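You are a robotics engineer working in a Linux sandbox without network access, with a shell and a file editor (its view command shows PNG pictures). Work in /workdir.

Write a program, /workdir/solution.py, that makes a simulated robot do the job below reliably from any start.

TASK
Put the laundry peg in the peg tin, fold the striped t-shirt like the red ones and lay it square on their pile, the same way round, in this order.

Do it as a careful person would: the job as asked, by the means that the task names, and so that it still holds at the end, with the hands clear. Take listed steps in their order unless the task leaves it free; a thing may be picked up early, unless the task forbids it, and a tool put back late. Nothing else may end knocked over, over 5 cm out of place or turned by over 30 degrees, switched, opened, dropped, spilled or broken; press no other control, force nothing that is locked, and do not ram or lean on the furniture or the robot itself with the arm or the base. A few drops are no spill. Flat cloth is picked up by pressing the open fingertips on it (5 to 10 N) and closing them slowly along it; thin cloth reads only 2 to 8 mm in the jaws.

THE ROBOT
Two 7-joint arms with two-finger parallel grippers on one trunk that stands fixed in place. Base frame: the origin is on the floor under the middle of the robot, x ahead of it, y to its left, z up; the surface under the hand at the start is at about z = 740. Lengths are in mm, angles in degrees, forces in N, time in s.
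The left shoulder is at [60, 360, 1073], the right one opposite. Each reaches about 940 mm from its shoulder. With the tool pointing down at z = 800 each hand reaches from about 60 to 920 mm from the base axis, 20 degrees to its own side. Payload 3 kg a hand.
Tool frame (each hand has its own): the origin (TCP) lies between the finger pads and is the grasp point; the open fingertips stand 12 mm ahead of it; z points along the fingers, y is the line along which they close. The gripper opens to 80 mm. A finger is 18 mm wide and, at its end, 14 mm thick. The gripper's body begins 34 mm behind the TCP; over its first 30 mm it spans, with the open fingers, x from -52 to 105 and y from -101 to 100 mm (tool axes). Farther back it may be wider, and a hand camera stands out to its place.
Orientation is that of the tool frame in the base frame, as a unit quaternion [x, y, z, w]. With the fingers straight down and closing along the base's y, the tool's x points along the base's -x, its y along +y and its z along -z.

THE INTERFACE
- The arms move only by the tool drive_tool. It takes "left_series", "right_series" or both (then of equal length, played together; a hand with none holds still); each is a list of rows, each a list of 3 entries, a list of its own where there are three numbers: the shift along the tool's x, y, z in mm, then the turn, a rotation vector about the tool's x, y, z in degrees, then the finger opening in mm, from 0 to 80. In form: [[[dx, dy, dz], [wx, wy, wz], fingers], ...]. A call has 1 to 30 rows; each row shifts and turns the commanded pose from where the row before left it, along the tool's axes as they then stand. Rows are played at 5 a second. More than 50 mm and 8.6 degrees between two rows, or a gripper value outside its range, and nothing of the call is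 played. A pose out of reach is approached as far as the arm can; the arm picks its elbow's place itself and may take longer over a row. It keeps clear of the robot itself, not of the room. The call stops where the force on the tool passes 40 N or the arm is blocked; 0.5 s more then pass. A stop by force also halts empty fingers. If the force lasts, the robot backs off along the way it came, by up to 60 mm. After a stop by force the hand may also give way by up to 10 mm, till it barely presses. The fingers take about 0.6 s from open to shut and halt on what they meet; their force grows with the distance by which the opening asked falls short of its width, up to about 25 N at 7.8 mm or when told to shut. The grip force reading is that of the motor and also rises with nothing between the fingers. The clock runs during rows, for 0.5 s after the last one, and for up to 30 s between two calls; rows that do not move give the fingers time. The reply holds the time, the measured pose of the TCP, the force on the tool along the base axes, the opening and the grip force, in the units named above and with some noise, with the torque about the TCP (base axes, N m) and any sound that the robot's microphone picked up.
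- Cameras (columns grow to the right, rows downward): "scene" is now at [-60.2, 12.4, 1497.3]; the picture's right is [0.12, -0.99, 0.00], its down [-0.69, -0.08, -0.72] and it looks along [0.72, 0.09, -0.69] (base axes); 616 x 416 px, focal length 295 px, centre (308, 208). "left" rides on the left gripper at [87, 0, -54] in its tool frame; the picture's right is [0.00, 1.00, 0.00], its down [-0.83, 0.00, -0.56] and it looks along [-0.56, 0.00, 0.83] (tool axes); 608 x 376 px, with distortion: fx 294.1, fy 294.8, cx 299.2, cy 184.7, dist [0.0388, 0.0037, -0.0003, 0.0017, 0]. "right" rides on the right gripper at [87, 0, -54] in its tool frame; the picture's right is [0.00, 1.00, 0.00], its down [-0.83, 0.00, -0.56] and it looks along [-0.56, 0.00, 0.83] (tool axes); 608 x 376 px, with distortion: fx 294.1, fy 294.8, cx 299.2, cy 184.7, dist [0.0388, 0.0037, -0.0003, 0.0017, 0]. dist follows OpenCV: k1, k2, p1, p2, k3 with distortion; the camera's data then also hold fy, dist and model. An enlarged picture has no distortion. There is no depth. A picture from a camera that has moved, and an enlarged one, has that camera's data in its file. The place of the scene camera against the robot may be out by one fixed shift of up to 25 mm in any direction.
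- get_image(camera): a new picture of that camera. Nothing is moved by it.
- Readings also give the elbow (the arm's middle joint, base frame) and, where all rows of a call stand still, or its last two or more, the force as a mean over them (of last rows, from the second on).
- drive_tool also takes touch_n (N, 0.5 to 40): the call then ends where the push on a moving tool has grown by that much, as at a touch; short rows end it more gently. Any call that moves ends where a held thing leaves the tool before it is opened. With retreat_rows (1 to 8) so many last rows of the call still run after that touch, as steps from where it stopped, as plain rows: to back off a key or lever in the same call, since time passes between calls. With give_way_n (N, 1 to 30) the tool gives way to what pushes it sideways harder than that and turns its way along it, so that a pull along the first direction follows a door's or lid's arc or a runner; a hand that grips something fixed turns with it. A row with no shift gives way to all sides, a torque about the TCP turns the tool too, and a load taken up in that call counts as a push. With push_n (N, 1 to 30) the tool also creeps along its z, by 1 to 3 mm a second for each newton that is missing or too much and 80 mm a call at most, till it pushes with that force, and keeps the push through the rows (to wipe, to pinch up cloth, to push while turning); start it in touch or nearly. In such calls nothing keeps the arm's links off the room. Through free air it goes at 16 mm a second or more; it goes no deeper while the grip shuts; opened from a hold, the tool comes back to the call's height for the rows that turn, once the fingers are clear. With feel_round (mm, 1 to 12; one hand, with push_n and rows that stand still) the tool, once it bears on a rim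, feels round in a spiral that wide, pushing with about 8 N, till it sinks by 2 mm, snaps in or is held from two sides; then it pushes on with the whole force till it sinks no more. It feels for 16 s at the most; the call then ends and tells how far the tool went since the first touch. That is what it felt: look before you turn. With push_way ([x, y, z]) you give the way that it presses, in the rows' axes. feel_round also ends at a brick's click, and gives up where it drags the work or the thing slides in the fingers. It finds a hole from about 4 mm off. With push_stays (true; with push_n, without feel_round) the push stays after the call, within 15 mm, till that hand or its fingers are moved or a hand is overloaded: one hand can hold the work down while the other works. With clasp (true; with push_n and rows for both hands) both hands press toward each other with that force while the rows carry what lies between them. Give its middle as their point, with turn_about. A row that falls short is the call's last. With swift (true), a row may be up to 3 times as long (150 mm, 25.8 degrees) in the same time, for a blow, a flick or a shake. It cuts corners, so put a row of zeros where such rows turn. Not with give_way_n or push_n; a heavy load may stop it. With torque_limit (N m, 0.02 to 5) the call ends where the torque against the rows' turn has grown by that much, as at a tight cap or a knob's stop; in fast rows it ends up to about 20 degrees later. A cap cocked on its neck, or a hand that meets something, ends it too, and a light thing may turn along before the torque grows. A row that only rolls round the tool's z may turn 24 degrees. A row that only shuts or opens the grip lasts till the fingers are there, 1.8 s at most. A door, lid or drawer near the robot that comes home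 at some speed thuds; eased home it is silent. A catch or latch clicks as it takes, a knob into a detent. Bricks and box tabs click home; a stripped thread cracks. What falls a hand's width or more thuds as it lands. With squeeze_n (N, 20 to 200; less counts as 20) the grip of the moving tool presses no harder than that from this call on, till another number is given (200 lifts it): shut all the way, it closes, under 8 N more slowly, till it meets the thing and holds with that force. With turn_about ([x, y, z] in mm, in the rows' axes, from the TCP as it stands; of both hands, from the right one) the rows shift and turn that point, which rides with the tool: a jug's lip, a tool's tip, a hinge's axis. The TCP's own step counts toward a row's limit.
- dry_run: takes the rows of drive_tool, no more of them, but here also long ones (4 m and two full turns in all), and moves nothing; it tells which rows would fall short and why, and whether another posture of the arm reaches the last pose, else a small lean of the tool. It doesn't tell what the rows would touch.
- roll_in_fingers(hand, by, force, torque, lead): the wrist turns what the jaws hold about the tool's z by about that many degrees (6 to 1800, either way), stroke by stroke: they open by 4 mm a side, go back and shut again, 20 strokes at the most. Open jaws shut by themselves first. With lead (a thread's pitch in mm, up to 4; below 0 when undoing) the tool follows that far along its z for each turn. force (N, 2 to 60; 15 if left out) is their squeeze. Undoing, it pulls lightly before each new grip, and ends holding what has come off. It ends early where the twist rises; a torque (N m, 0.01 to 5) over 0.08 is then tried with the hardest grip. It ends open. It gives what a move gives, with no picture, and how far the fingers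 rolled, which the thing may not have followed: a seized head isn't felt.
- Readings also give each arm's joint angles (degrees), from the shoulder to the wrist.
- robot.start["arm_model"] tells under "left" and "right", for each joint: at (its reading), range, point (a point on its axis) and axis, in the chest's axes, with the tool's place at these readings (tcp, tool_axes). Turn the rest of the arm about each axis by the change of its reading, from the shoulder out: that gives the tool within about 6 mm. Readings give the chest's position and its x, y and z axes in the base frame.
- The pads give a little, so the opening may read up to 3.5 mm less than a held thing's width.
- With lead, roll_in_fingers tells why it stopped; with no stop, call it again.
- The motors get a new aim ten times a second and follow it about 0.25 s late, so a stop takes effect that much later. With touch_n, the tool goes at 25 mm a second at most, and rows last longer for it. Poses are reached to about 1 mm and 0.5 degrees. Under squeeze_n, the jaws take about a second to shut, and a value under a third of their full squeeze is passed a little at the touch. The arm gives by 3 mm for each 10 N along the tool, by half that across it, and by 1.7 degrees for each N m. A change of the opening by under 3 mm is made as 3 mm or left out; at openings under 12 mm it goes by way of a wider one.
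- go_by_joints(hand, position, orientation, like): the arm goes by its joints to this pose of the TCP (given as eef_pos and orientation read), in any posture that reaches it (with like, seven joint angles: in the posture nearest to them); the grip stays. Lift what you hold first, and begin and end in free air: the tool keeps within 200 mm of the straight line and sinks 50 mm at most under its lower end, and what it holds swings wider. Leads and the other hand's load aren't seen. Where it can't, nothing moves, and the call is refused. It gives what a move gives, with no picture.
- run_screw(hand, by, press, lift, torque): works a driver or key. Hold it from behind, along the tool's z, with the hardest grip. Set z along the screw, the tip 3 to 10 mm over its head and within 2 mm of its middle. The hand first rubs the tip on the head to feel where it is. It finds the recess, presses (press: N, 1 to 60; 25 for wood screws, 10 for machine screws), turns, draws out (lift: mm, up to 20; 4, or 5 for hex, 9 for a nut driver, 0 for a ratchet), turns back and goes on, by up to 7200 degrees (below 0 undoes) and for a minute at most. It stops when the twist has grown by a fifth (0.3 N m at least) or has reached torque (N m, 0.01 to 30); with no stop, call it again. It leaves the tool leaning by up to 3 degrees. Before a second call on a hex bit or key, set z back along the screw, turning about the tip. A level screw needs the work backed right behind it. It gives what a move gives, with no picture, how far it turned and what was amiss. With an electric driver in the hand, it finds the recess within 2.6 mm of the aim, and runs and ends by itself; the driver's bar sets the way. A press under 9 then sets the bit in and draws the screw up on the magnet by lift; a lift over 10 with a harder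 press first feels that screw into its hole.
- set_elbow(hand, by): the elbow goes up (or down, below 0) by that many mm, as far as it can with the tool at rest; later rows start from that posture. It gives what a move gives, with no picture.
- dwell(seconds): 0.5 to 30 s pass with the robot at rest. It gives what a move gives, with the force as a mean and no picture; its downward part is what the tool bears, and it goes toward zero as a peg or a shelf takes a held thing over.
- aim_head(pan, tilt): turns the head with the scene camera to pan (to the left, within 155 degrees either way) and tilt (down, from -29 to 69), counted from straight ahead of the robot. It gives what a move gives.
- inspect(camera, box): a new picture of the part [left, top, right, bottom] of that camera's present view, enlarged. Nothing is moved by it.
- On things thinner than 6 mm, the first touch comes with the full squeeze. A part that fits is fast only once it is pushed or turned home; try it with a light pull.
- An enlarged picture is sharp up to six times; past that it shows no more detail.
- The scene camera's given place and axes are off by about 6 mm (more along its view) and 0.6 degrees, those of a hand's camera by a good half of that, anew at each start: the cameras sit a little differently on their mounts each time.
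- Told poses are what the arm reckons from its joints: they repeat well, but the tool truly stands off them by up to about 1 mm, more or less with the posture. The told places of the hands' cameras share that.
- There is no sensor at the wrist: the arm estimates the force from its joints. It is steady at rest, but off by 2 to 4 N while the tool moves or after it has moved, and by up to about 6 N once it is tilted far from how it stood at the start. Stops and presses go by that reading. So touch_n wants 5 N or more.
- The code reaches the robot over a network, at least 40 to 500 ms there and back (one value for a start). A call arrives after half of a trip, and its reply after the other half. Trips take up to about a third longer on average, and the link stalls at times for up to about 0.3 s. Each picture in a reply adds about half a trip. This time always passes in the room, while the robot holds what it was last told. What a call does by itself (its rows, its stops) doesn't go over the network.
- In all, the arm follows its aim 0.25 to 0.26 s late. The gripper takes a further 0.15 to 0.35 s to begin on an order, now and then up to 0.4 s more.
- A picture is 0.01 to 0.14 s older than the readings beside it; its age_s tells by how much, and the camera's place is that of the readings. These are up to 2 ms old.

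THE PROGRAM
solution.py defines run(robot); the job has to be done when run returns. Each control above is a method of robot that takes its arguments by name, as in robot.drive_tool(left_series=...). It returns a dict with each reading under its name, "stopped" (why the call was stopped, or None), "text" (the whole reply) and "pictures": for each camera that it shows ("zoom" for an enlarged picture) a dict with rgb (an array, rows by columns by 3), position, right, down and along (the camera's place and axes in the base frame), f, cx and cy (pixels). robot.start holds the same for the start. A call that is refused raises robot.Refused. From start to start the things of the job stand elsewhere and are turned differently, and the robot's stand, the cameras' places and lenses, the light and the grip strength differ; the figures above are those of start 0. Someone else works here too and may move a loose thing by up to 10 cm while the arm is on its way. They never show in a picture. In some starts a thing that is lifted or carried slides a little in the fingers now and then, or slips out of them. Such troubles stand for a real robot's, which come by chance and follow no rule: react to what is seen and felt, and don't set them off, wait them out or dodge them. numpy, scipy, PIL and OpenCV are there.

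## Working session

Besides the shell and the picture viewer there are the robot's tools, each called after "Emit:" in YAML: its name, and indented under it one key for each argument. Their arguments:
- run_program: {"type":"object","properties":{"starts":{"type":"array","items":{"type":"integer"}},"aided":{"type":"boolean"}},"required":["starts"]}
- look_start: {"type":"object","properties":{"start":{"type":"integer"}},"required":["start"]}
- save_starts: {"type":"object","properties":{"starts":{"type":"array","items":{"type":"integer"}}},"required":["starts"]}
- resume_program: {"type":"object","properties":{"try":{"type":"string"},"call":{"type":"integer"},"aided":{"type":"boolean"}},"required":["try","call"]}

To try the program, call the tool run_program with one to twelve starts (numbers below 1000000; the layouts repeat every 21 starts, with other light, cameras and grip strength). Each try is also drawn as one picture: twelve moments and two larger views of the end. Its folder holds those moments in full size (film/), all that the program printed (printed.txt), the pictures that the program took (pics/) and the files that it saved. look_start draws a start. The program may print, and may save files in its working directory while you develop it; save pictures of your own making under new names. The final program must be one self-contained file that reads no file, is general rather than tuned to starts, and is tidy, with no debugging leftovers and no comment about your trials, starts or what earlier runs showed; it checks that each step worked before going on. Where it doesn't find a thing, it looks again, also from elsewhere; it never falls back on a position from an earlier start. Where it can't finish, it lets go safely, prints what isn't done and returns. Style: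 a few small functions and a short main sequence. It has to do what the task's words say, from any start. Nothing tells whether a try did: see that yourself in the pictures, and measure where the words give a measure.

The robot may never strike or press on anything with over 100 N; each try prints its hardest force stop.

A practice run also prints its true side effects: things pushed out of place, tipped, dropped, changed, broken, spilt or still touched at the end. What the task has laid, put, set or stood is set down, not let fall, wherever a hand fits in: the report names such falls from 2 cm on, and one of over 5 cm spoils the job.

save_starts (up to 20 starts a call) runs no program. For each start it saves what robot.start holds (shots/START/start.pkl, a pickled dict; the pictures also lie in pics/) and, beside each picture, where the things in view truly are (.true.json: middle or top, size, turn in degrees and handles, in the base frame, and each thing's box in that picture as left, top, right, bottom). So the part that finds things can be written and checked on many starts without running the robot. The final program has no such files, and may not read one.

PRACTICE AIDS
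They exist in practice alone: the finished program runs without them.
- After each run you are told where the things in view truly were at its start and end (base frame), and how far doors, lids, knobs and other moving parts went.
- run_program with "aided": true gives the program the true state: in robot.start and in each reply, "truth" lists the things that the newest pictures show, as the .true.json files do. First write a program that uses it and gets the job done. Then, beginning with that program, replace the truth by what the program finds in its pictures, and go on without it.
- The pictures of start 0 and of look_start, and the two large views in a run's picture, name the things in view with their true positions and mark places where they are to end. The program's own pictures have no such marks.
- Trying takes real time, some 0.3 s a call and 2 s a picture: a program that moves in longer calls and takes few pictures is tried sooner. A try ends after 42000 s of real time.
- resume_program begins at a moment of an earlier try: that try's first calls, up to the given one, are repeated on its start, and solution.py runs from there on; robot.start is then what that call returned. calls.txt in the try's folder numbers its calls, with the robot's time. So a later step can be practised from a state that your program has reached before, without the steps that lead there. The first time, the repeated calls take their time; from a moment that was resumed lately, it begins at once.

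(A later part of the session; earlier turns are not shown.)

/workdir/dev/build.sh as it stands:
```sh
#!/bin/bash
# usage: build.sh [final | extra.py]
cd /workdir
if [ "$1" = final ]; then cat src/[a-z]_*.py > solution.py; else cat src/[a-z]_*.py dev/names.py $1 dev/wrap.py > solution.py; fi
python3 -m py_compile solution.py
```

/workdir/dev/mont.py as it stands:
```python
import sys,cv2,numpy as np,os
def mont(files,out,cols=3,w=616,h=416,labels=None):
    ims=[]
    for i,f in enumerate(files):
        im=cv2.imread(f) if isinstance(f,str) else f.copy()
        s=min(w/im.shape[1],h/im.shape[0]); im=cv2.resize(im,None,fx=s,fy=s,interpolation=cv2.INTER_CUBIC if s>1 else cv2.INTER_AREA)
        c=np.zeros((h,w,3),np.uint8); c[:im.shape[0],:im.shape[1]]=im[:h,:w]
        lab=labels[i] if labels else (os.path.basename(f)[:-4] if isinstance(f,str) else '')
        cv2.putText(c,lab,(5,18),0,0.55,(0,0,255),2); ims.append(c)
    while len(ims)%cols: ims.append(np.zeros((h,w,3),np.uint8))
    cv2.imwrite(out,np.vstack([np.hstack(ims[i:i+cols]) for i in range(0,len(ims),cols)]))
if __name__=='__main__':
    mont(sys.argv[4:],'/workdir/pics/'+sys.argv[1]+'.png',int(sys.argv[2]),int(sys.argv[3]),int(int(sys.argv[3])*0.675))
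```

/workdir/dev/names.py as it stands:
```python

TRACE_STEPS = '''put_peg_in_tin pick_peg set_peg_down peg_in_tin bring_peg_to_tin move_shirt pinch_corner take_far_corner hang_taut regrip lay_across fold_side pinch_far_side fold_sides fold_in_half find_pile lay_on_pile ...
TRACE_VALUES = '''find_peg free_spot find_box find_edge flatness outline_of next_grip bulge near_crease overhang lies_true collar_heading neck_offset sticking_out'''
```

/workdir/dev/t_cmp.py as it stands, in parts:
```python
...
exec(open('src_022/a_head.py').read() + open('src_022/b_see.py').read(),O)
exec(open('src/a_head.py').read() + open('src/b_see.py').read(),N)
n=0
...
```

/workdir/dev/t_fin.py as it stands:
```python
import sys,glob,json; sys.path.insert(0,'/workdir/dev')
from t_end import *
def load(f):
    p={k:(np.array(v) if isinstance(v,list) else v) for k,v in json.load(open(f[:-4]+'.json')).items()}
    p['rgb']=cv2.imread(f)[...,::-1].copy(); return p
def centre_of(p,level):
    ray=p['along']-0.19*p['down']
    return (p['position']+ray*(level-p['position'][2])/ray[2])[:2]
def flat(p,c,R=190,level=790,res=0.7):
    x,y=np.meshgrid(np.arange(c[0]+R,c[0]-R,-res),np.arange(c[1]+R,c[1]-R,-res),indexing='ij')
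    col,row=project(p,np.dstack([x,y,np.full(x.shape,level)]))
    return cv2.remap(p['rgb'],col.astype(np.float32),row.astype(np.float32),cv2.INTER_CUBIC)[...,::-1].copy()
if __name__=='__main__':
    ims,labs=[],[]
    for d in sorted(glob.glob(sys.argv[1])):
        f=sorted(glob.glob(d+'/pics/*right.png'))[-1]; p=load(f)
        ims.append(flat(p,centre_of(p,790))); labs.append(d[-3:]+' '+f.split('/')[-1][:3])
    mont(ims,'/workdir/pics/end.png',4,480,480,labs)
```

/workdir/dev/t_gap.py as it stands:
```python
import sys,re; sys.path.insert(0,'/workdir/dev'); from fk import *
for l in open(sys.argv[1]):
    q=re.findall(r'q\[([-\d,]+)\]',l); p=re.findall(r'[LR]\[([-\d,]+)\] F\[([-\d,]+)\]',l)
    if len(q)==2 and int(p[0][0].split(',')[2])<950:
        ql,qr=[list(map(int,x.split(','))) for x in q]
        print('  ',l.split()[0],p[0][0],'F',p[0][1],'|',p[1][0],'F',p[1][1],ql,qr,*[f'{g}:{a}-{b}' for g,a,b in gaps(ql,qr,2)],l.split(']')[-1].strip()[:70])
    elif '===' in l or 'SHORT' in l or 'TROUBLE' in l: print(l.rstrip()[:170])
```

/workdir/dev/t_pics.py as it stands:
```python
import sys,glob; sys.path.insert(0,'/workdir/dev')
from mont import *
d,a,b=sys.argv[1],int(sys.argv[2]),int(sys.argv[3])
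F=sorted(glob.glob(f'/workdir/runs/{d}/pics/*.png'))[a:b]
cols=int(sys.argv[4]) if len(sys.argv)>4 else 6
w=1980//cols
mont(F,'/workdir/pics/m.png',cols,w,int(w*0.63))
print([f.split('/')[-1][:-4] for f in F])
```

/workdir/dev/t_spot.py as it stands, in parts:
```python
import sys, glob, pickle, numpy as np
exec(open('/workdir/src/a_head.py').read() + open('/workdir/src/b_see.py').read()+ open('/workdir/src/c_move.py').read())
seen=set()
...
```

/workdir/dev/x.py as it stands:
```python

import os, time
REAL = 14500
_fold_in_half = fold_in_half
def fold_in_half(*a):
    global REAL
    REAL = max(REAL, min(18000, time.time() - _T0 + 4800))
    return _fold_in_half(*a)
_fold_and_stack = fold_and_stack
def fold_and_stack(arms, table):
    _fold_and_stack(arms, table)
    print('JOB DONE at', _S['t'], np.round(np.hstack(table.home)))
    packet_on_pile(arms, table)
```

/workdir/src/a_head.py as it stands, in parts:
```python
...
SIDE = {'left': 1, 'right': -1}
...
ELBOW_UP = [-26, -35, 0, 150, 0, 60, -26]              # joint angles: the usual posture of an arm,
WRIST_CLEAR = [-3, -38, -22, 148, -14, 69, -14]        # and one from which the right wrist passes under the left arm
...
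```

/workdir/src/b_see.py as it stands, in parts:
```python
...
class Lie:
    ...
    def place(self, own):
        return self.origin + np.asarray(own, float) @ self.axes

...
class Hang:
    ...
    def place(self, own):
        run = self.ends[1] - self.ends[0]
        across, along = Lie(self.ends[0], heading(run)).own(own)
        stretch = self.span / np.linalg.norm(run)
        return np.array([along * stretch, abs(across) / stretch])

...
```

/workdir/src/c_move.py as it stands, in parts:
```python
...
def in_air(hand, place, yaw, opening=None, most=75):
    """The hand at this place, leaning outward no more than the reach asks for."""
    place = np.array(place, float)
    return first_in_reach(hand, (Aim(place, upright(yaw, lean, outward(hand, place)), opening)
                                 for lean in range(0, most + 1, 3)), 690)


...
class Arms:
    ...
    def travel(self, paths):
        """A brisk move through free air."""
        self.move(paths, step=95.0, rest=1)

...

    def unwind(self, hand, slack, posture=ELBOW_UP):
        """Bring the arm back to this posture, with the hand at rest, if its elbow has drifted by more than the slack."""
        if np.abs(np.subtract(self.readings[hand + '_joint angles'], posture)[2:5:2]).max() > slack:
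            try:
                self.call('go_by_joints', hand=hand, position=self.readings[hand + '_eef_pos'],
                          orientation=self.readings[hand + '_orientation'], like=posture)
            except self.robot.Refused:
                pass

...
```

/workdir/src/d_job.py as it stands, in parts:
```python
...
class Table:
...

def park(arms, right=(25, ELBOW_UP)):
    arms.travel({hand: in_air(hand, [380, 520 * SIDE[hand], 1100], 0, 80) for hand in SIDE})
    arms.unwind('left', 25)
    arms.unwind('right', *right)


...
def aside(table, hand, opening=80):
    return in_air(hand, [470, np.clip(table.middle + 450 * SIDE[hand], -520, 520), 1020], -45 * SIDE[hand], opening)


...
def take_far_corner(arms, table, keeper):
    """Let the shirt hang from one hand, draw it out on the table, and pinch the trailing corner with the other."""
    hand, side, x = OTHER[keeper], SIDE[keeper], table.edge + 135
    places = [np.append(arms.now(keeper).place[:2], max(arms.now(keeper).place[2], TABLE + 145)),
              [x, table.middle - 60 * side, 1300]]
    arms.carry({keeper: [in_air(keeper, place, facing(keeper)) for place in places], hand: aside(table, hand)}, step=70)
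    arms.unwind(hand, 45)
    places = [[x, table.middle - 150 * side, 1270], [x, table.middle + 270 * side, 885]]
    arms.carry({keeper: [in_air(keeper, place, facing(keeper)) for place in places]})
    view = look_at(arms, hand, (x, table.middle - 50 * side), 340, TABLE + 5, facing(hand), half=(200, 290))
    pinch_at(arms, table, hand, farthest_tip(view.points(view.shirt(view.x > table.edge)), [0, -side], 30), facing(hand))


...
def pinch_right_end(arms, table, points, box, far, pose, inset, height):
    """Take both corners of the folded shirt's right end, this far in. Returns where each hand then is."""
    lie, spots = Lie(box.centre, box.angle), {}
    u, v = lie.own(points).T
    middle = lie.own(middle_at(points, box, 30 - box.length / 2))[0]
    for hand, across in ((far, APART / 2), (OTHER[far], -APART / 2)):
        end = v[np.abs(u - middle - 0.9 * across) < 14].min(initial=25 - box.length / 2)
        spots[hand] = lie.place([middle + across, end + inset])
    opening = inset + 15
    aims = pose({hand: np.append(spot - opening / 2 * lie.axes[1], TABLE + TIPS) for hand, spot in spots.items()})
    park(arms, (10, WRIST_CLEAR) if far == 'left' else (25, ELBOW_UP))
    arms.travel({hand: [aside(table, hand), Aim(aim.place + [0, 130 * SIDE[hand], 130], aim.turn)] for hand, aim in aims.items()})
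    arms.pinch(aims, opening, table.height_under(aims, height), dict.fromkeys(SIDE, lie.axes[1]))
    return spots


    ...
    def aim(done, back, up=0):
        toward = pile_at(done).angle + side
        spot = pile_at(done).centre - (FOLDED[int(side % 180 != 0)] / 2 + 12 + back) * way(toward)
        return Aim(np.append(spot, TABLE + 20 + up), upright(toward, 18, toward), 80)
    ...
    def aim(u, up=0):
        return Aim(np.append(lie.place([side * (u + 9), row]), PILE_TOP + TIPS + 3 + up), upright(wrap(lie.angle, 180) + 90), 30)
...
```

```bash
cd /workdir; python3 dev/t_gap.py runs/042_start250/log.txt | cut -c1-220
```

```text
===== (620, 61)
   #3 696,92,882 F 0,0,0 | 543,-169,880 F 0,-2,0 [17, 38, 7, 93, -5, 50, -154] [43, 12, -25, 144, -38, 4, 57] 241:w6-hand 262:w7-hand 
   #4 696,-39,771 F 0,0,0 | 546,-40,773 F 0,0,0 [24, 61, 12, 69, -14, 51, -142] [55, 37, -24, 127, -34, 0, 72] 126:w6-w7 150:fore-w7 
   #5 694,-20,758 F 0,0,0 | 545,-20,759 F 0,0,0 [22, 60, 12, 74, -14, 48, -143] [56, 40, -23, 124, -32, 1, 73] 122:w6-w7 148:fore-w7 
   #7 530,-182,813 F -1,0,0 | 561,-328,812 F -1,-1,1 [61, 46, -12, 93, -17, 34, -10] [-32, 24, 34, 138, 60, 16, -165] 144:w7-w6 157:w7-fore 
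   #8 500,-189,924 F 0,0,0 | 531,-335,925 F -2,2,0 [50, 36, 1, 88, -1, 56, -27] [-30, 4, 27, 137, 27, 49, -125] 155:w7-w6 183:w7-hand 
===== (600, -32)
   #14 675,-1,880 F 0,0,-1 | 523,-263,881 F 1,-1,0 [11, 42, 24, 90, -21, 48, -138] [36, 7, -31, 152, -47, -2, 53] 258:w7-hand 262:w6-hand 
   #15 675,-134,771 F 1,-1,0 | 525,-133,772 F 1,0,1 [24, 70, 26, 56, -30, 55, -130] [57, 34, -32, 141, -24, -12, 58] 130:w6-w7 155:w6-hand 
   #16 674,-115,762 F 0,0,-2 | 525,-114,761 F 0,0,0 [20, 69, 28, 62, -33, 52, -129] [58, 37, -30, 138, -22, -11, 59] 130:w6-w7 154:w6-hand 
   #18 530,-256,812 F 1,-1,0 | 559,-403,812 F 1,0,2 [52, 57, 5, 71, -31, 48, -3] [2, 21, -10, 135, 71, 34, -177] 138:w7-fore 147:w7-w6 
   #19 499,-261,924 F 0,1,-2 | 532,-409,925 F -1,0,0 [44, 50, 17, 67, -14, 66, -17] [5, 6, -17, 134, 28, 54, -134] 143:w7-w6 182:w7-hand 
===== (635, 20)
   #24 718,60,881 F 0,1,0 | 567,-212,882 F 0,0,0 [18, 42, 8, 85, -7, 51, -148] [40, 13, -24, 145, -11, 0, 24] 257:w6-hand 275:w7-hand 
   #25 717,-72,772 F -1,0,0 | 567,-82,772 F -1,0,0 [28, 68, 9, 55, -10, 56, -139] [52, 37, -22, 131, -5, -6, 38] 128:w6-w7 159:w6-hand 
   #26 717,-51,760 F 0,1,-1 | 566,-62,761 F 1,0,1 [28, 66, 7, 60, -8, 52, -141] [54, 40, -21, 128, -4, -5, 40] 128:w6-w7 152:fore-w7 
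   #28 532,-200,812 F 0,-1,0 | 564,-346,812 F -1,-1,0 [60, 49, -10, 88, -18, 38, -9] [-15, 21, 14, 136, 67, 24, -170] 153:w7-w6 157:w7-fore 
   #29 503,-204,924 F 0,2,0 | 534,-353,925 F -1,0,-1 [50, 38, 3, 84, -2, 57, -26] [-13, 5, 8, 136, 28, 50, -128] 148:w7-w6 182:w7-hand 
===== (612, -60)
   #35 678,-34,882 F -1,0,-2 | 528,-281,882 F 1,-1,1 [11, 44, 25, 90, -24, 41, -139] [33, 7, -30, 151, -49, 0, 58] 249:w7-hand 258:hand-w7 
   #36 678,-165,836 F 0,0,-1 | 528,-163,840 F 0,-1,-2 [13, 76, 56, 56, -61, 62, -125] [49, 19, -31, 142, -52, 0, 78] 118:w6-w7 125:w6-hand 
   #37 678,-165,836 F 0,0,-1 | 528,-163,840 F 0,-1,-2 [13, 76, 56, 56, -61, 62, -125] [49, 19, -31, 142, -52, 0, 78] 118:w6-w7 125:w6-hand 
   #38 678,-164,810 F -1,-1,0 | 528,-152,796 F 0,-1,1 [10, 84, 67, 54, -75, 65, -122] [56, 30, -37, 139, -53, -7, 86] 133:w6-w7 151:w6-hand 
   #39 677,-165,792 F 0,-1,-1 | 528,-151,780 F 0,0,0 [11, 86, 66, 53, -75, 64, -123] [58, 34, -39, 138, -52, -10, 86] 125:w6-w7 141:w6-hand stopped in row 1 (left hand): the force on the tool passed its limit a
TROUBLE stopped in row 1 (left hand): the force on the tool passed its limit at 40 N (the readings are from after the stop); the commanded pose is now the measured one
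   #40 677,-164,901 F 0,1,0 | 528,-152,890 F 1,0,-2 [9, 76, 68, 57, -69, 71, -123] [46, 9, -25, 144, -45, 9, 70] 121:w6-w7 137:w6-hand 
SHORT left 314 87 [380.0, 520.0, 1100.0]  row 1 (row 1: joint 2, 7 at its end (1 is at the shoulder); short by 52.0 mm and 14.0 degrees)
SHORT right 61 5 [380.0, -520.0, 1100.0]  row 1 (row 1: joint 2, 7 at its end (1 is at the shoulder); short by 52.0 mm and 14.0 degrees)
===== (605, 70)
   #54 687,108,881 F 0,0,-1 | 541,-166,881 F 0,-1,1 [4, 37, 20, 97, -16, 50, -143] [44, 12, -25, 146, -27, 1, 42] 269:w6-hand 283:w7-hand 
   #55 691,-22,772 F 0,2,0 | 541,-37,771 F 0,0,0 [18, 59, 18, 75, -20, 50, -132] [57, 37, -24, 129, -22, -4, 56] 129:w6-w7 157:w6-hand 
   #56 689,-1,761 F -1,0,-1 | 541,-17,761 F 0,-1,-1 [16, 58, 18, 79, -21, 46, -134] [58, 40, -23, 126, -21, -3, 57] 130:w6-w7 160:w6-hand 
   #58 530,-182,813 F 1,0,0 | 562,-328,811 F 0,-1,1 [53, 46, -2, 92, -29, 37, -4] [-27, 24, 29, 137, 64, 18, -168] 146:w7-w6 152:w7-fore 
   #59 501,-187,924 F 0,0,-1 | 532,-334,924 F -2,1,-1 [41, 36, 12, 89, -8, 56, -23] [-24, 4, 22, 137, 28, 48, -125] 151:w7-w6 180:w7-hand 
```

```bash
cd /workdir; python3 - <<'E'
def sub(f,a,b):
    s=open(f).read(); assert s.count(a)==1,(f,a,s.count(a)); open(f,'w').write(s.replace(a,b))
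C,D='src/c_move.py','src/d_job.py'
sub(C,'''    def unwind(self, hand, slack, posture=ELBOW_UP):
        """Bring the arm back to this posture, with the hand at rest, if its elbow has drifted by more than the slack."""''','''    def unwind(self, hand, aim, slack=25, posture=ELBOW_UP):
        """Go there in this posture, if the elbow has drifted from it by more than the slack."""''')
sub(C,'''hand=hand, position=self.readings[hand + '_eef_pos'],
                          orientation=self.readings[hand + '_orientation'], like=posture)''','''hand=hand, position=aim.place.tolist(), orientation=aim.turn.as_quat().tolist(), like=posture)''')
sub(D,'''def park(arms, right=(25, ELBOW_UP)):
    arms.travel({hand: in_air(hand, [380, 520 * SIDE[hand], 1100], 0, 80) for hand in SIDE})
    arms.unwind('left', 25)
    arms.unwind('right', *right)
''','''def park(arms, wrist_clear=False):
    aims = {hand: in_air(hand, [380, 520 * SIDE[hand], 1100], 0, 80) for hand in SIDE}
    arms.travel(aims)
    arms.unwind('left', aims['left'])
    arms.unwind('right', aims['right'], *((10, WRIST_CLEAR) if wrist_clear else ()))
''')
sub(D,"park(arms, (10, WRIST_CLEAR) if far == 'left' else (25, ELBOW_UP))","park(arms, wrist_clear=far == 'left')")
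sub(D,"arms.unwind(hand, 45)","arms.unwind(hand, aside(table, hand), 45)")
E
dev/build.sh dev/x6.py
```

```text
(no output)
```

Emit:
resume_program:
  try: "040_start242"
  call: 57

```text
start 242: the program ran to its end; ended at 92 s after 15 calls; force stops 0; side effects: yd pile was pushed out of place; picture: runs/043_start242/film.png
truly, at the start (base frame, mm): laundry peg middle [726.0, -218.0, 748.0], turned 22.0 degrees; tin top [740.0, 350.0, 744.0], turned 0.0 degrees; striped t-shirt middle [686.0, 9.0, 762.0], its own corners (two of the hem, then the upper outer ends) [[643.0, -27.0, 743.0], [688.0, 16.0, 742.0], [734.0, -41.0, 741.0], [612.0, 108.0, 742.0]], the middle of its top edge [720.0, 56.0, 742.0], 22% lying open; peg tin middle [740.0, 350.0, 757.0], turned 0.0 degrees
truly, at the end (base frame, mm): laundry peg middle [737.0, 351.0, 752.0], turned -180.0 degrees; tin top [741.0, 350.0, 744.0], turned 0.0 degrees; striped t-shirt middle [686.0, 9.0, 762.0], its own corners (two of the hem, then the upper outer ends) [[643.0, -27.0, 743.0], [688.0, 16.0, 742.0], [734.0, -41.0, 741.0], [612.0, 108.0, 742.0]], the middle of its top edge [720.0, 56.0, 742.0], 22% lying open; peg tin middle [741.0, 350.0, 757.0], turned 0.0 degrees; folded red t-shirt middle [757.0, -451.0, 771.0], turned -83.0 degrees; folded red t-shirt middle [757.0, -444.0, 750.0], turned -86.0 degrees
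in tin True
sim time 91.3
```

Emit:
resume_program:
  try: "040_start247"
  call: 1

```text
start 247: the program ran to its end; ended at 75 s after 49 calls; force stops 0; side effects: none; picture: runs/044_start247/film.png
truly, at the start (base frame, mm): laundry peg middle [616.0, -137.0, 748.0], turned 106.0 degrees; tin top [740.0, 350.0, 744.0], turned 0.0 degrees; striped t-shirt middle [692.0, 27.0, 762.0], its own corners (two of the hem, then the upper outer ends) [[641.0, 4.0, 743.0], [696.0, 33.0, 742.0], [724.0, -35.0, 741.0], [648.0, 142.0, 742.0]], the middle of its top edge [738.0, 62.0, 742.0], 22% lying open; peg tin middle [740.0, 350.0, 757.0], turned 0.0 degrees; folded red t-shirt middle [777.0, -353.0, 771.0], turned -76.0 degrees
truly, at the end (base frame, mm): laundry peg middle [735.0, 347.0, 752.0], turned 1.0 degrees; tin top [740.0, 350.0, 744.0], turned 0.0 degrees; striped t-shirt middle [692.0, 27.0, 762.0], its own corners (two of the hem, then the upper outer ends) [[641.0, 4.0, 743.0], [696.0, 33.0, 742.0], [724.0, -35.0, 741.0], [648.0, 142.0, 742.0]], the middle of its top edge [738.0, 62.0, 742.0], 22% lying open; peg tin middle [740.0, 350.0, 757.0], turned 0.0 degrees; folded red t-shirt middle [777.0, -353.0, 771.0], turned -76.0 degrees; folded red t-shirt middle [775.0, -344.0, 750.0], turned -79.0 degrees
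peg: it slipped out of the fingers
sim time 74.2
```

```bash
cd /workdir; cut -c1-230 runs/044_start247/log.txt; cut -c1-230 runs/043_start242/log.txt; python3 dev/t_pics.py 040_start242 0 20 5
```

```text
#2 t3.5 r12 swift L[381,520,1101] F[0,2,0] w80.2 g0 q[-11,-36,-14,148,-9,68,-19] R[380,-521,1100] F[0,2,-1] w80.2 g0 q[-1,-38,-23,148,-15,69,-13] 
#3 t4.9 r16 pan tilt 
  view v01_
< find_box ([722.5, 348.8],140.00,87.50,0.00)
< find_box ([747.3, -348.8],237.99,191.72,12.09)
< find_edge 465.00
#6 t7.9 r32 swift L[610,22,1203] F[0,1,-1] w80.2 g0 q[16,25,20,65,-3,99,35] R[470,-427,1019] F[1,0,0] w80.2 g0 q[17,-21,-26,147,-12,53,-45] 
  view v02_
< find_edge 519.60
> put_peg_in_tin . .
  #8 t10.8 r44 swift L[380,521,1099] F[0,1,0] w80.2 g0 q[-12,-36,-13,148,-8,68,-20] R[380,-520,1100] F[-1,0,0] w80.2 g0 q[-2,-38,-22,148,-14,69,-14] 
    view v03_put_peg_in_tin
  < find_peg ([590.5, -131.6],77.49,23.65,-67.17)
  > pick_peg . . left ([590.5, -131.6],77.49,23.65,-67.17)
    #10 t14.0 r59 swift L[587,-121,964] F[1,1,-1] w80.2 g0 q[29,41,19,75,-15,72,-17] R[470,-428,1019] F[-1,0,0] w80.2 g0 q[18,-21,-27,147,-12,53,-45] 
      view v04_pick_peg
    < find_peg ([613.0, -137.2],80.20,14.10,-74.36)
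    #12 t15.7 r65 swift L[616,-149,856] F[0,1,-1] w80.2 g0 q[30,54,19,71,-18,58,-24] R[471,-427,1020] F[-1,0,1] w80.2 g0 q[18,-21,-27,147,-12,53,-46] 
      view v05_pick_peg
    < find_peg ([613.3, -136.3],81.23,14.58,-75.26)
    #14 t17.7 r76 L[613,-136,791] F[0,1,-2] w46.0 g0 q[29,58,18,73,-19,52,-24] 
    #15 t19.9 r86 touch_n L[614,-136,756] F[0,2,0] w46.0 g0 q[30,62,17,71,-20,50,-24] 
    #16 t21.8 r94 L[612,-136,871] F[0,2,-2] w0.0 g21 q[28,50,19,76,-18,57,-25] 
    !  pick_peg it slipped out of the fingers
  > let_go . .
    #17 t23.7 r103 L[612,-136,930] F[0,0,-1] w28.1 g0 q[28,45,20,75,-16,63,-26] R[469,-428,1080] F[0,0,-1] w80.2 g0 q[17,-26,-25,142,-12,63,-45] 
    #18 t26.3 r115 swift L[469,472,1022] F[1,0,-1] w80.2 g0 q[-12,-18,-3,146,-1,52,-60] R[470,-427,1020] F[1,0,1] w80.2 g0 q[17,-21,-26,147,-12,53,-45] 
  #19 t27.8 r121 swift L[380,519,1100] F[-1,1,-1] w80.2 g0 q[-24,-36,-2,148,-1,68,-25] R[380,-520,1100] F[1,-1,0] w80.2 g0 q[0,-39,-23,148,-15,69,-13] 
    view v06_put_peg_in_tin
  < find_peg ([587.6, -221.6],77.48,22.93,-71.57)
  > pick_peg . . right ([587.6, -221.6],77.48,22.93,-71.57)
    #21 t30.4 r133 swift L[470,472,1020] F[0,1,0] w80.2 g0 q[-11,-18,-4,146,-2,52,-59] R[583,-210,964] F[1,1,0] w80.2 g0 q[10,7,5,126,7,47,82] 
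      view v07_pick_peg
    < find_peg ([614.0, -227.8],81.02,14.56,-75.47)
    #23 t32.2 r140 swift L[470,473,1019] F[0,1,0] w80.2 g0 q[-11,-17,-4,145,-1,52,-59] R[618,-242,857] F[1,0,0] w80.2 g0 q[11,22,1,123,0,35,87] 
      view v08_pick_peg
    < find_peg ([614.5, -228.5],80.76,14.19,-75.96)
    #25 t33.7 r148 R[615,-228,790] F[-1,0,0] w46.0 g0 q[13,31,0,122,0,27,90] 
    #26 t35.8 r156 touch_n R[614,-229,756] F[0,-1,0] w46.0 g0 q[13,36,0,121,0,24,90] 
    #27 t38.0 r168 R[615,-228,871] F[0,0,0] w12.5 g28 q[14,21,0,123,0,36,89] 
  < pick_peg True
  < free_spot [565.0, -160.0]
  #28 t42.3 r197 R[565,-160,870] F[0,1,-1] w12.5 g27 q[-2,19,23,128,-13,35,-30] 
  > set_peg_down . right [565.0, -160.0] 740.00 60
    #29 t43.4 r204 R[565,-160,796] F[0,0,1] w12.5 g27 q[2,29,18,127,-19,26,-25] 
    #30 t45.8 r219 touch_n R[565,-160,756] F[0,0,2] w12.5 g27 q[4,34,15,125,-22,23,-23] 
    #31 t47.8 r229 R[566,-160,856] F[0,0,-1] w26.2 g0 q[-1,21,22,128,-14,33,-28] 
  #32 t50.0 r239 swift L[380,521,1100] F[1,1,0] w80.2 g0 q[-25,-36,-2,148,-1,67,-26] R[380,-522,1098] F[0,1,0] w80.2 g0 q[-30,-35,3,148,2,67,-28] 
    view v09_put_peg_in_tin
  < find_peg ([539.9, -152.3],77.83,23.88,60.26)
  > pick_peg . . left ([539.9, -152.3],77.83,23.88,60.26)
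    #34 t53.1 r254 swift L[546,-143,968] F[0,1,0] w80.2 g0 q[25,37,29,85,-25,66,-59] R[469,-427,1019] F[0,0,0] w80.2 g0 q[-15,-20,6,148,2,52,-56] 
      view v10_pick_peg
    < find_peg ([564.0, -156.7],81.60,14.87,60.75)
    #36 t54.9 r263 swift L[557,-169,855] F[0,2,0] w80.2 g0 q[26,50,28,81,-25,55,-60] R[470,-428,1020] F[0,1,0] w80.2 g0 q[-15,-19,5,147,2,52,-56] 
      view v11_pick_peg
    < find_peg ([564.0, -156.8],83.92,14.13,60.95)
    #38 t57.0 r273 L[564,-157,791] F[-1,1,-1] w46.0 g0 q[25,56,27,81,-29,50,-59] 
    #39 t59.1 r282 touch_n L[564,-156,756] F[0,1,0] w46.0 g0 q[26,60,25,79,-30,48,-58] 
    #40 t61.1 r294 L[564,-156,871] F[1,2,-1] w12.5 g27 q[24,48,29,82,-26,56,-60] 
  < pick_peg True
  > bring_peg_to_tin . .
    #41 t65.1 r322 L[669,349,919] F[1,1,-1] w12.5 g27 q[-3,21,4,114,-2,45,2] 
      view v12_bring_peg_to_tin
    < find_box ([735.0, 347.0],129.00,82.50,0.00)
    #43 t66.8 r335 L[709,346,850] F[-1,1,-1] w12.5 g27 q[-2,34,4,104,-3,42,3] 
      view v13_bring_peg_to_tin
    < find_box ([718.5, 346.8],93.00,82.50,0.00)
    > set_peg_down . left [734.5, 346.8] 744.00 0.00
      #45 t68.3 r346 L[735,347,800] F[0,0,0] w12.5 g27 q[-2,43,3,97,-3,40,3] 
      #46 t70.7 r363 touch_n L[734,347,760] F[-1,0,0] w12.5 g27 q[-2,48,3,96,-3,37,4] 
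      #47 t72.6 r374 L[735,346,859] F[0,0,0] w26.2 g0 q[-1,37,3,98,-3,46,3] 
  > peg_in_tin . .
    #48 t74.2 r381 swift L[735,347,903] F[0,2,-1] w79.8 g0 q[-2,34,3,95,-2,54,2] 
      view v14_peg_in_tin
    < find_box ([738.0, 346.8],123.00,81.00,0.00)
  < peg_in_tin True
> peg_in_tin . .
  #2 t75.8 r297 swift L[721,351,903] F[-1,2,0] w80.1 g0 q[6,32,-6,98,4,52,-1] 
    view v01_peg_in_tin
  < find_box ([734.5, 350.2],123.00,82.50,0.00)
  #4 t77.4 r303 L[702,352,803] F[-1,0,0] w31.7 g0 q[7,38,-6,106,7,36,-4] 
  #5 t80.2 r309 touch_n L[703,352,767] F[0,2,0] w31.7 g0 q[6,43,-6,104,7,34,-4] 
  #6 t82.0 r316 L[702,353,883] F[0,0,-1] w13.0 g40 q[7,30,-7,106,5,44,-3] 
  > bring_peg_to_tin . .
    #7 t83.1 r321 L[683,350,920] F[0,1,0] w13.0 g39 q[8,23,-7,110,4,46,-2] 
      view v02_bring_peg_to_tin
    < find_box ([732.8, 350.0],124.50,82.50,0.00)
    #9 t84.5 r329 L[708,350,850] F[-1,0,1] w13.0 g40 q[7,34,-7,104,5,42,-2] 
      view v03_bring_peg_to_tin
    < find_box ([717.8, 350.5],94.50,81.00,0.00)
    > set_peg_down . left [733.0, 350.5] 744.00 -0.00
      #11 t85.9 r336 L[733,350,800] F[0,1,0] w13.0 g39 q[6,43,-5,97,6,40,-3] 
      #12 t88.3 r348 touch_n L[733,351,767] F[-1,2,2] w13.0 g39 q[5,47,-5,96,6,37,-3] stopped in row 1 (left hand): the force on the tool changed by as much as was asked; the commanded pose now lies on the row's line, as far along
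      #13 t89.7 r353 L[734,350,860] F[0,2,0] w27.1 g0 q[6,37,-6,98,5,46,-2] 
  #14 t91.3 r357 swift L[732,350,903] F[0,1,0] w79.9 g0 q[6,34,-6,96,4,54,-2] 
    view v04_peg_in_tin
  < find_box ([735.8, 349.7],121.50,82.50,0.00)
< peg_in_tin True
['000_left', '000_right', '000_scene', '003_scene', '004_zoom', '006_left', '009_zoom', '011_right', '013_right', '022_zoom', '025_right', '027_right', '038_zoom', '041_left', '043_left', '049_left', '052_left', '058_left', '060_right', '069_right']
```

View /workdir/pics/m.png

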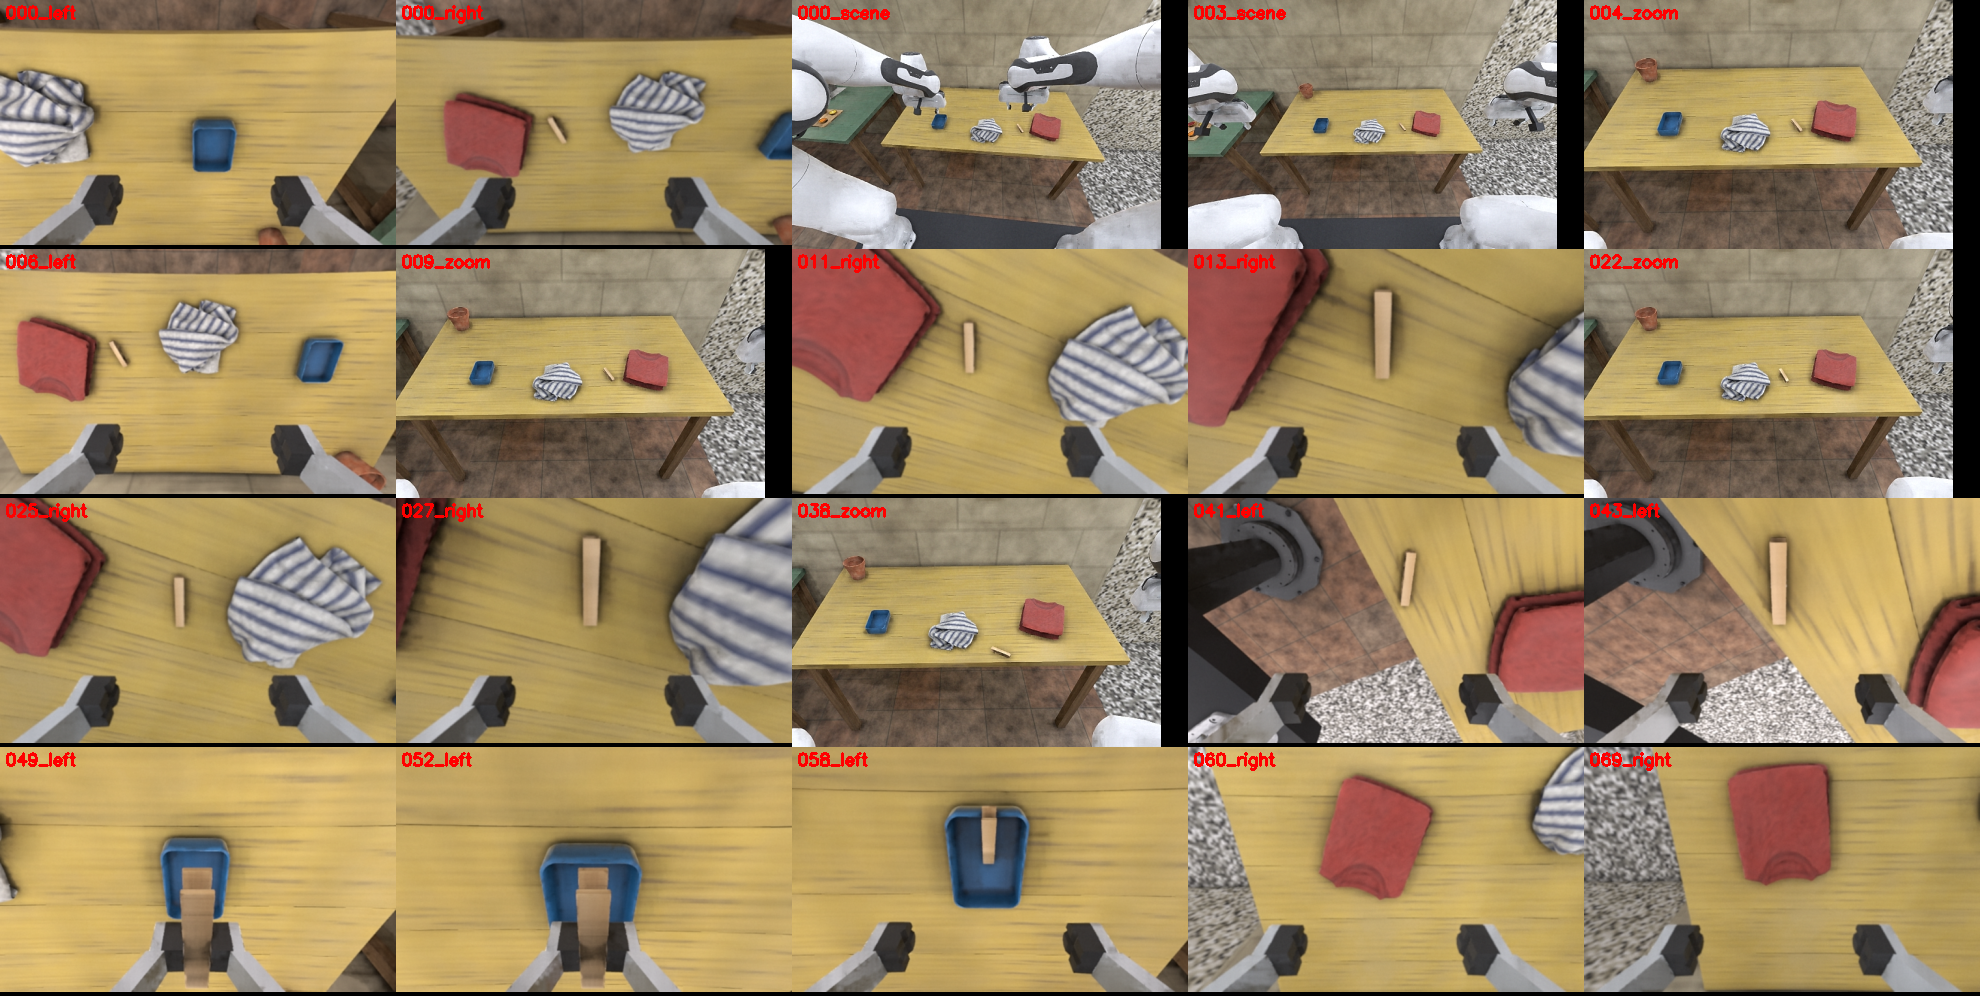

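```bash
cd /workdir; dev/build.sh dev/x.py; for n in 2000 2005 2008 2013; do python3 dev/fake.py $n 2>&1 | tail -3 | cut -c1-300; done; dev/build.sh final; rm -rf src_045; cp -r src src_045; awk 'length>135{print FILENAME": "FNR": "length}' solution.py; python3 -m pyflakes solution.py 2>/dev/null; diff <(cat src_040/*.py) solution.py | grep '^>' | cut -c3-
```

```text
JOB DONE at 285.3 [ 782. -529.  229.  189.   33.]
sim time 288.7
{'fold_side': (684, 758), 'pinch_far_side': (700, 756), 'fold_in_half': (702, 758), 'push_pile': (559, 760)}
JOB DONE at 279.8 [ 782. -431.  229.  189.  -28.]
sim time 283.4
{'fold_in_half': (701, 758), 'push_pile': (557, 760)}
JOB DONE at 296.2 [ 816. -329.  229.  189.  -28.]
sim time 299.8
{'fold_in_half': (702, 758), 'push_pile': (559, 760)}
Not done: the tin or the pile is not in view
sim time 4.1
{}
solution.py: 608: 136
TIN, TIN_RIM = (125.0, 85.0), TABLE + 33
ELBOW_UP = [-26, -35, 0, 150, 0, 60, -26]              # joint angles: the usual posture of an arm,
WRIST_CLEAR = [-3, -38, -22, 148, -14, 69, -14]        # and one from which the right wrist passes under the left arm
class Miss(Slip):
    """A pinch took no cloth."""


    return max(found, key=lambda spot: 1.3 * spot[2] - spot[3])
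    turns = {far: upright(axis + 180), OTHER[far]: upright(axis, 23, axis)}
        raise Miss('the fingers took no cloth')
    def unwind(self, hand, aim, slack=25, posture=ELBOW_UP):
        """Go there in this posture, if the elbow has drifted from it by more than the slack."""
        if np.abs(np.subtract(self.readings[hand + '_joint angles'], posture)[2:5:2]).max() > slack:
                self.call('go_by_joints', hand=hand, position=aim.place.tolist(), orientation=aim.turn.as_quat().tolist(), like=posture)
            self.tin = self.tin or find_box(view, view.blue, *TIN)
def park(arms, wrist_clear=False):
    arms.unwind('left', aims['left'])
    arms.unwind('right', aims['right'], *((10, WRIST_CLEAR) if wrist_clear else ()))


def part_hands(arms):
    arms.travel({hand: Aim(arms.now(hand).place + [0, 130 * SIDE[hand], 60], arms.now(hand).turn) for hand in SIDE})
    park(arms)
def grasp_peg(arms, hand, spot, floor, yaw, opening):
    grasp = in_air(hand, np.append(spot, floor + TIPS + 4), yaw, most=18)
    arms.move({hand: raised(grasp, 35, opening)})
    arms.move({hand: grasp}, touch_n=8)
    arms.carry({hand: [raised(arms.now(hand), 0, 0), raised(grasp, 30), raised(grasp, 115)]})


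    yaw = along(hand, peg)
        view = look_at(arms, hand, peg.centre, height, TABLE + 12, yaw, others={OTHER[hand]: aside(table, OTHER[hand])})
        yaw += wrap(peg.angle - yaw, 180)
    grasp_peg(arms, hand, peg.centre, TABLE, yaw, 46)
    """Look at the tin twice on the way. The fingers may hide its far end, so its near end tells where it is."""
        view = View(arms.picture(hand), table.tin.centre - 220, table.tin.centre + 220, TIN_RIM, 1.5)
        tin = find_box(view, view.blue, *TIN)
        if tin and tin.length > tin.width + 5:
            table.tin = Box(tin.centre + (TIN[0] - tin.length) / 2 * way(along(hand, tin)), *TIN, tin.angle)
def peg_in_tin(arms, table):
    """Whether the peg lies in the tin. One that rests on the rim is set down anew."""
    for _ in range(3):
        view = look_at(arms, 'left', table.tin.centre, 220, TIN_RIM, along('left', table.tin))
        table.tin = find_box(view, view.blue, *TIN) or table.tin
        tin = view.hull(view.blue | (np.hypot(view.x - table.tin.centre[0], view.y - table.tin.centre[1]) < 45))
        pegs = view.blobs(morph(view.beige & tin, cv2.MORPH_OPEN, view.size(6)), 450)
        if not pegs or distance_to(view, ~tin)[pegs[0]].min() > 4.5:
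            return bool(pegs)
        peg = box_round(view.points(pegs[0]))
        grasp_peg(arms, 'left', peg.centre, TABLE + 12, along('left', peg), 32)
        bring_peg_to_tin(arms, table)
    return False


    arms.unwind(hand, aside(table, hand), 45)
    changes = doubts = 0
                choice = next_grip(hang) if hang.misfit < MISFIT + 0.13 * doubts else None
                doubts = 0 if choice else doubts + 1
                if choice:
                    regrip(arms, table, hang, *choice)
                else:                   # no better place is in sight: give up the older grip
                    older = OTHER[arms.newest]
                    arms.move({older: raised(arms.now(older), 0, 40)}, rest=2)
    park(arms, wrist_clear=far == 'left')
    crease = strip.centre + (strip.length / 2 - FOLDED[0] + 21) * leftward          # it will roll out a little when lifted
    end, hang = Lie(pile.centre, pile.angle).place([0, inset - 13 - packet.length / 2]), packet.length - inset
    part_hands(arms)
def check_fold(arms, table):
    """The outline of the folded shirt, if it is neat."""
    if abs(packet.length - FOLDED[0] + 15) > 30 or abs(packet.width - FOLDED[1]) > 27 or bulge(points, packet) > 20:
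    return packet


def lay_on_pile(arms, table):
    """The pile is first drawn to where both hands reach it."""
    packet = check_fold(arms, table)
    spot = np.array([min(table.edge + 122, 650), min(-240, packet.centre[1] - packet.length / 2 - 175)])
    if np.linalg.norm(find_pile(arms, table).centre - spot) > 35 or abs(wrap(table.pile.angle - 10, 180)) > 15:
        draw_pile(arms, table, spot)
    return max(overhang(packet, table.pile), *np.abs(np.subtract(packet[1:3], FOLDED))) < 26 and bulge(points, packet) < 15
def with_second_try(step, arms, table):
    """A pinch that misses leaves the folds as they are, so the step can begin again."""
    try:
        step(arms, table)
    except Miss:
        rise(arms, SIDE)
        part_hands(arms)
        step(arms, table)


            with_second_try(fold_in_half, arms, table)
            with_second_try(lay_on_pile, arms, table)
```

```bash
cd /workdir; python3 - <<'E'
def sub(f,a,b):
    s=open(f).read(); assert s.count(a)==1,(f,a,s.count(a)); open(f,'w').write(s.replace(a,b))
sub('src/a_head.py',"the right wrist passes under the left arm","the right wrist keeps clear of the left")
sub('src/c_move.py',"as_quat().tolist(), like=posture)","as_quat().tolist(),\n                          like=posture)")
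E
dev/build.sh final; rm -rf src_045; cp -r src src_045; wc -l solution.py
```

```text
1342 solution.py
```

Emit:
run_program:
  starts: [263,264,265,266,267,268]

```text
start 263: the program ran to its end; ended at 345 s after 171 calls; force stops 0; side effects: none; picture: runs/045_start263/film.png
truly, at the start (base frame, mm): laundry peg middle [726.0, -218.0, 748.0], turned 22.0 degrees; tin top [740.0, 350.0, 744.0], turned 0.0 degrees; striped t-shirt middle [686.0, 9.0, 762.0], its own corners (two of the hem, then the upper outer ends) [[643.0, -27.0, 743.0], [688.0, 16.0, 742.0], [734.0, -41.0, 741.0], [612.0, 108.0, 742.0]], the middle of its top edge [720.0, 56.0, 742.0], 22% lying open; folded red t-shirt middle [759.0, -395.0, 771.0], turned -109.0 degrees; peg tin middle [740.0, 350.0, 757.0], turned 0.0 degrees; folded red t-shirt middle [757.0, -389.0, 750.0], turned -112.0 degrees
truly, at the end (base frame, mm): laundry peg middle [737.0, 350.0, 752.0], turned 180.0 degrees; tin top [740.0, 350.0, 744.0], turned 0.0 degrees; striped t-shirt middle [759.0, -411.0, 797.0], its own corners (two of the hem, then the upper outer ends) [[842.0, -393.0, 797.0], [789.0, -455.0, 793.0], [802.0, -446.0, 807.0], [786.0, -398.0, 798.0]], the middle of its top edge [872.0, -448.0, 774.0], 28% lying open

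start 264: the program ran to its end; ended at 327 s after 148 calls; force stops 0; side effects: none; picture: runs/045_start264/film.png
truly, at the start (base frame, mm): laundry peg middle [746.0, -308.0, 748.0], turned -165.0 degrees; tin top [740.0, 150.0, 744.0], turned 0.0 degrees; striped t-shirt middle [686.0, -159.0, 762.0], its own corners (two of the hem, then the upper outer ends) [[635.0, -182.0, 743.0], [690.0, -154.0, 742.0], [717.0, -222.0, 741.0], [644.0, -44.0, 742.0]], the middle of its top edge [732.0, -125.0, 742.0], 22% lying open; peg tin middle [740.0, 150.0, 757.0], turned 0.0 degrees
truly, at the end (base frame, mm): laundry peg middle [737.0, 152.0, 752.0], turned 180.0 degrees; tin top [740.0, 151.0, 744.0], turned 0.0 degrees; striped t-shirt middle [822.0, -611.0, 798.0], its own corners (two of the hem, then the upper outer ends) [[899.0, -527.0, 786.0], [890.0, -637.0, 788.0], [883.0, -596.0, 798.0], [852.0, -546.0, 810.0]], the middle of its top edge [935.0, -587.0, 783.0], 27% lying open

start 265: the program ran to its end; ended at 370 s after 183 calls; force stops 0; side effects: none; picture: runs/045_start265/film.png
truly, at the start (base frame, mm): laundry peg middle [761.0, -152.0, 748.0], turned -54.0 degrees; tin top [740.0, 350.0, 744.0], turned 0.0 degrees; striped t-shirt middle [767.0, 53.0, 762.0], its own corners (two of the hem, then the upper outer ends) [[716.0, 30.0, 743.0], [771.0, 58.0, 742.0], [798.0, -10.0, 741.0], [725.0, 169.0, 742.0]], the middle of its top edge [813.0, 87.0, 742.0], 22% lying open; peg tin middle [740.0, 350.0, 757.0], turned 0.0 degrees; folded red t-shirt middle [813.0, -328.0, 771.0], turned -74.0 degrees; folded red t-shirt middle [812.0, -320.0, 750.0], turned -77.0 degrees
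truly, at the end (base frame, mm): laundry peg middle [736.0, 346.0, 752.0], turned -180.0 degrees; tin top [740.0, 350.0, 744.0], turned 0.0 degrees; striped t-shirt middle [810.0, -334.0, 798.0], its own corners (two of the hem, then the upper outer ends) [[866.0, -266.0, 787.0], [884.0, -364.0, 789.0], [890.0, -336.0, 805.0], [804.0, -294.0, 790.0]], the middle of its top edge [922.0, -303.0, 783.0], 27% lying open

start 266: the program ran to its end; ended at 324 s after 157 calls; force stops 0; side effects: none; picture: runs/045_start266/film.png
truly, at the start (base frame, mm): laundry peg middle [621.0, -143.0, 748.0], turned 26.0 degrees; tin top [740.0, 350.0, 744.0], turned 0.0 degrees; striped t-shirt middle [722.0, 32.0, 762.0], its own corners (two of the hem, then the upper outer ends) [[673.0, 5.0, 743.0], [726.0, 38.0, 742.0], [759.0, -28.0, 741.0], [672.0, 144.0, 742.0]], the middle of its top edge [766.0, 69.0, 742.0], 22% lying open; folded red t-shirt middle [767.0, -380.0, 771.0], turned -90.0 degrees; folded red t-shirt middle [766.0, -378.0, 750.0], turned -92.0 degrees; peg tin middle [740.0, 350.0, 757.0], turned 0.0 degrees
truly, at the end (base frame, mm): laundry peg middle [738.0, 350.0, 752.0], turned 0.0 degrees; tin top [741.0, 349.0, 744.0], turned 0.0 degrees; striped t-shirt middle [761.0, -399.0, 796.0], its own corners (two of the hem, then the upper outer ends) [[816.0, -336.0, 786.0], [820.0, -462.0, 783.0], [842.0, -388.0, 799.0], [817.0, -322.0, 796.0]], the middle of its top edge [888.0, -389.0, 782.0], 30% lying open

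start 267: the program ran to its end; ended at 446 s after 211 calls; force stops 0; side effects: none; picture: runs/045_start267/film.png
truly, at the start (base frame, mm): laundry peg middle [836.0, -243.0, 748.0], turned 15.0 degrees; tin top [740.0, 300.0, 744.0], turned 0.0 degrees; striped t-shirt middle [737.0, -70.0, 762.0], its own corners (two of the hem, then the upper outer ends) [[698.0, -109.0, 743.0], [739.0, -63.0, 742.0], [789.0, -117.0, 741.0], [657.0, 23.0, 742.0]], the middle of its top edge [768.0, -22.0, 742.0], 22% lying open; peg tin middle [740.0, 300.0, 757.0], turned 0.0 degrees; folded red t-shirt middle [798.0, -439.0, 771.0], turned -78.0 degrees; folded red t-shirt middle [797.0, -430.0, 750.0], turned -81.0 degrees
truly, at the end (base frame, mm): laundry peg middle [738.0, 300.0, 752.0], turned 180.0 degrees; tin top [740.0, 300.0, 744.0], turned 0.0 degrees; striped t-shirt middle [793.0, -452.0, 795.0], its own corners (two of the hem, then the upper outer ends) [[847.0, -374.0, 791.0], [870.0, -476.0, 801.0], [843.0, -413.0, 806.0], [825.0, -379.0, 793.0]], the middle of its top edge [906.0, -428.0, 783.0], 29% lying open

start 268: the program ran to its end; ended at 330 s after 140 calls; force stops 0; side effects: none; picture: runs/045_start268/film.png
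truly, at the start (base frame, mm): laundry peg middle [616.0, -138.0, 748.0], turned 106.0 degrees; tin top [740.0, 350.0, 744.0], turned 0.0 degrees; striped t-shirt middle [692.0, 26.0, 762.0], its own corners (two of the hem, then the upper outer ends) [[641.0, 3.0, 743.0], [696.0, 32.0, 742.0], [724.0, -35.0, 741.0], [648.0, 142.0, 742.0]], the middle of its top edge [738.0, 61.0, 742.0], 22% lying open; folded red t-shirt middle [776.0, -353.0, 771.0], turned -76.0 degrees; folded red t-shirt middle [775.0, -344.0, 750.0], turned -79.0 degrees
truly, at the end (base frame, mm): laundry peg middle [737.0, 352.0, 752.0], turned -180.0 degrees; tin top [740.0, 350.0, 744.0], turned 0.0 degrees; striped t-shirt middle [772.0, -365.0, 796.0], its own corners (two of the hem, then the upper outer ends) [[818.0, -301.0, 784.0], [846.0, -394.0, 793.0], [824.0, -345.0, 812.0], [811.0, -272.0, 793.0]], the middle of its top edge [889.0, -331.0, 781.0], 28% lying open
```

```bash
cd /workdir; for d in runs/045_*; do echo == $d; cat $d/printed.txt; done; python3 dev/t_place.py 'runs/045_*'; python3 dev/t_fin.py 'runs/045_*'; cmp solution.py runs/045_start263/solution.py && echo same
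```

```text
== runs/045_start263
== runs/045_start264
== runs/045_start265
== runs/045_start266
== runs/045_start267
== runs/045_start268
263 182 centre [4. 5.] size 227 195 turn -7 over 20 bulge 9 L 88.0 94.0 R 100.0 110.0 v -109.0 130.0
263 188 centre [3. 7.] size 226 191 turn -3 over 15 bulge 8 L 88.0 94.0 R 98.0 104.0 v -109.0 130.0
263 193 centre [9. 6.] size 225 181 turn -4 over 22 bulge 5 L 80.0 83.0 R 100.0 105.0 v -110.0 129.0
264 155 centre [-1. -5.] size 224 201 turn -7 over 22 bulge 17 L 86.0 99.0 R 91.0 109.0 v -117.0 118.0
264 161 centre [-1. -2.] size 227 191 turn -1 over 5 bulge 14 L 86.0 100.0 R 91.0 98.0 v -117.0 120.0
264 166 centre [ 3. -4.] size 224 180 turn -6 over 19 bulge 13 L 81.0 89.0 R 93.0 99.0 v -117.0 118.0
265 194 centre [6. 1.] size 220 199 turn -4 over 18 bulge 10 L 89.0 96.0 R 100.0 112.0 v -109.0 119.0
265 200 centre [1. 3.] size 221 189 turn -1 over 9 bulge 7 L 89.0 97.0 R 94.0 100.0 v -109.0 119.0
265 205 centre [7. 3.] size 223 177 turn -4 over 22 bulge 2 L 80.0 88.0 R 94.0 100.0 v -109.0 118.0
266 176 centre [13.  3.] size 241 189 turn 1 over 14 bulge 7 L 79.0 86.0 R 105.0 110.0 v -119.0 131.0
267 231 centre [ 8. -2.] size 225 203 turn 0 over 16 bulge 7 L 89.0 96.0 R 106.0 113.0 v -117.0 116.0
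267 236 centre [ 6. -2.] size 226 199 turn 0 over 12 bulge 5 L 91.0 97.0 R 103.0 108.0 v -117.0 116.0
268 159 centre [ 7. -2.] size 226 181 turn -2 over 16 bulge 14 L 75.0 87.0 R 97.0 102.0 v -115.0 117.0
same
```

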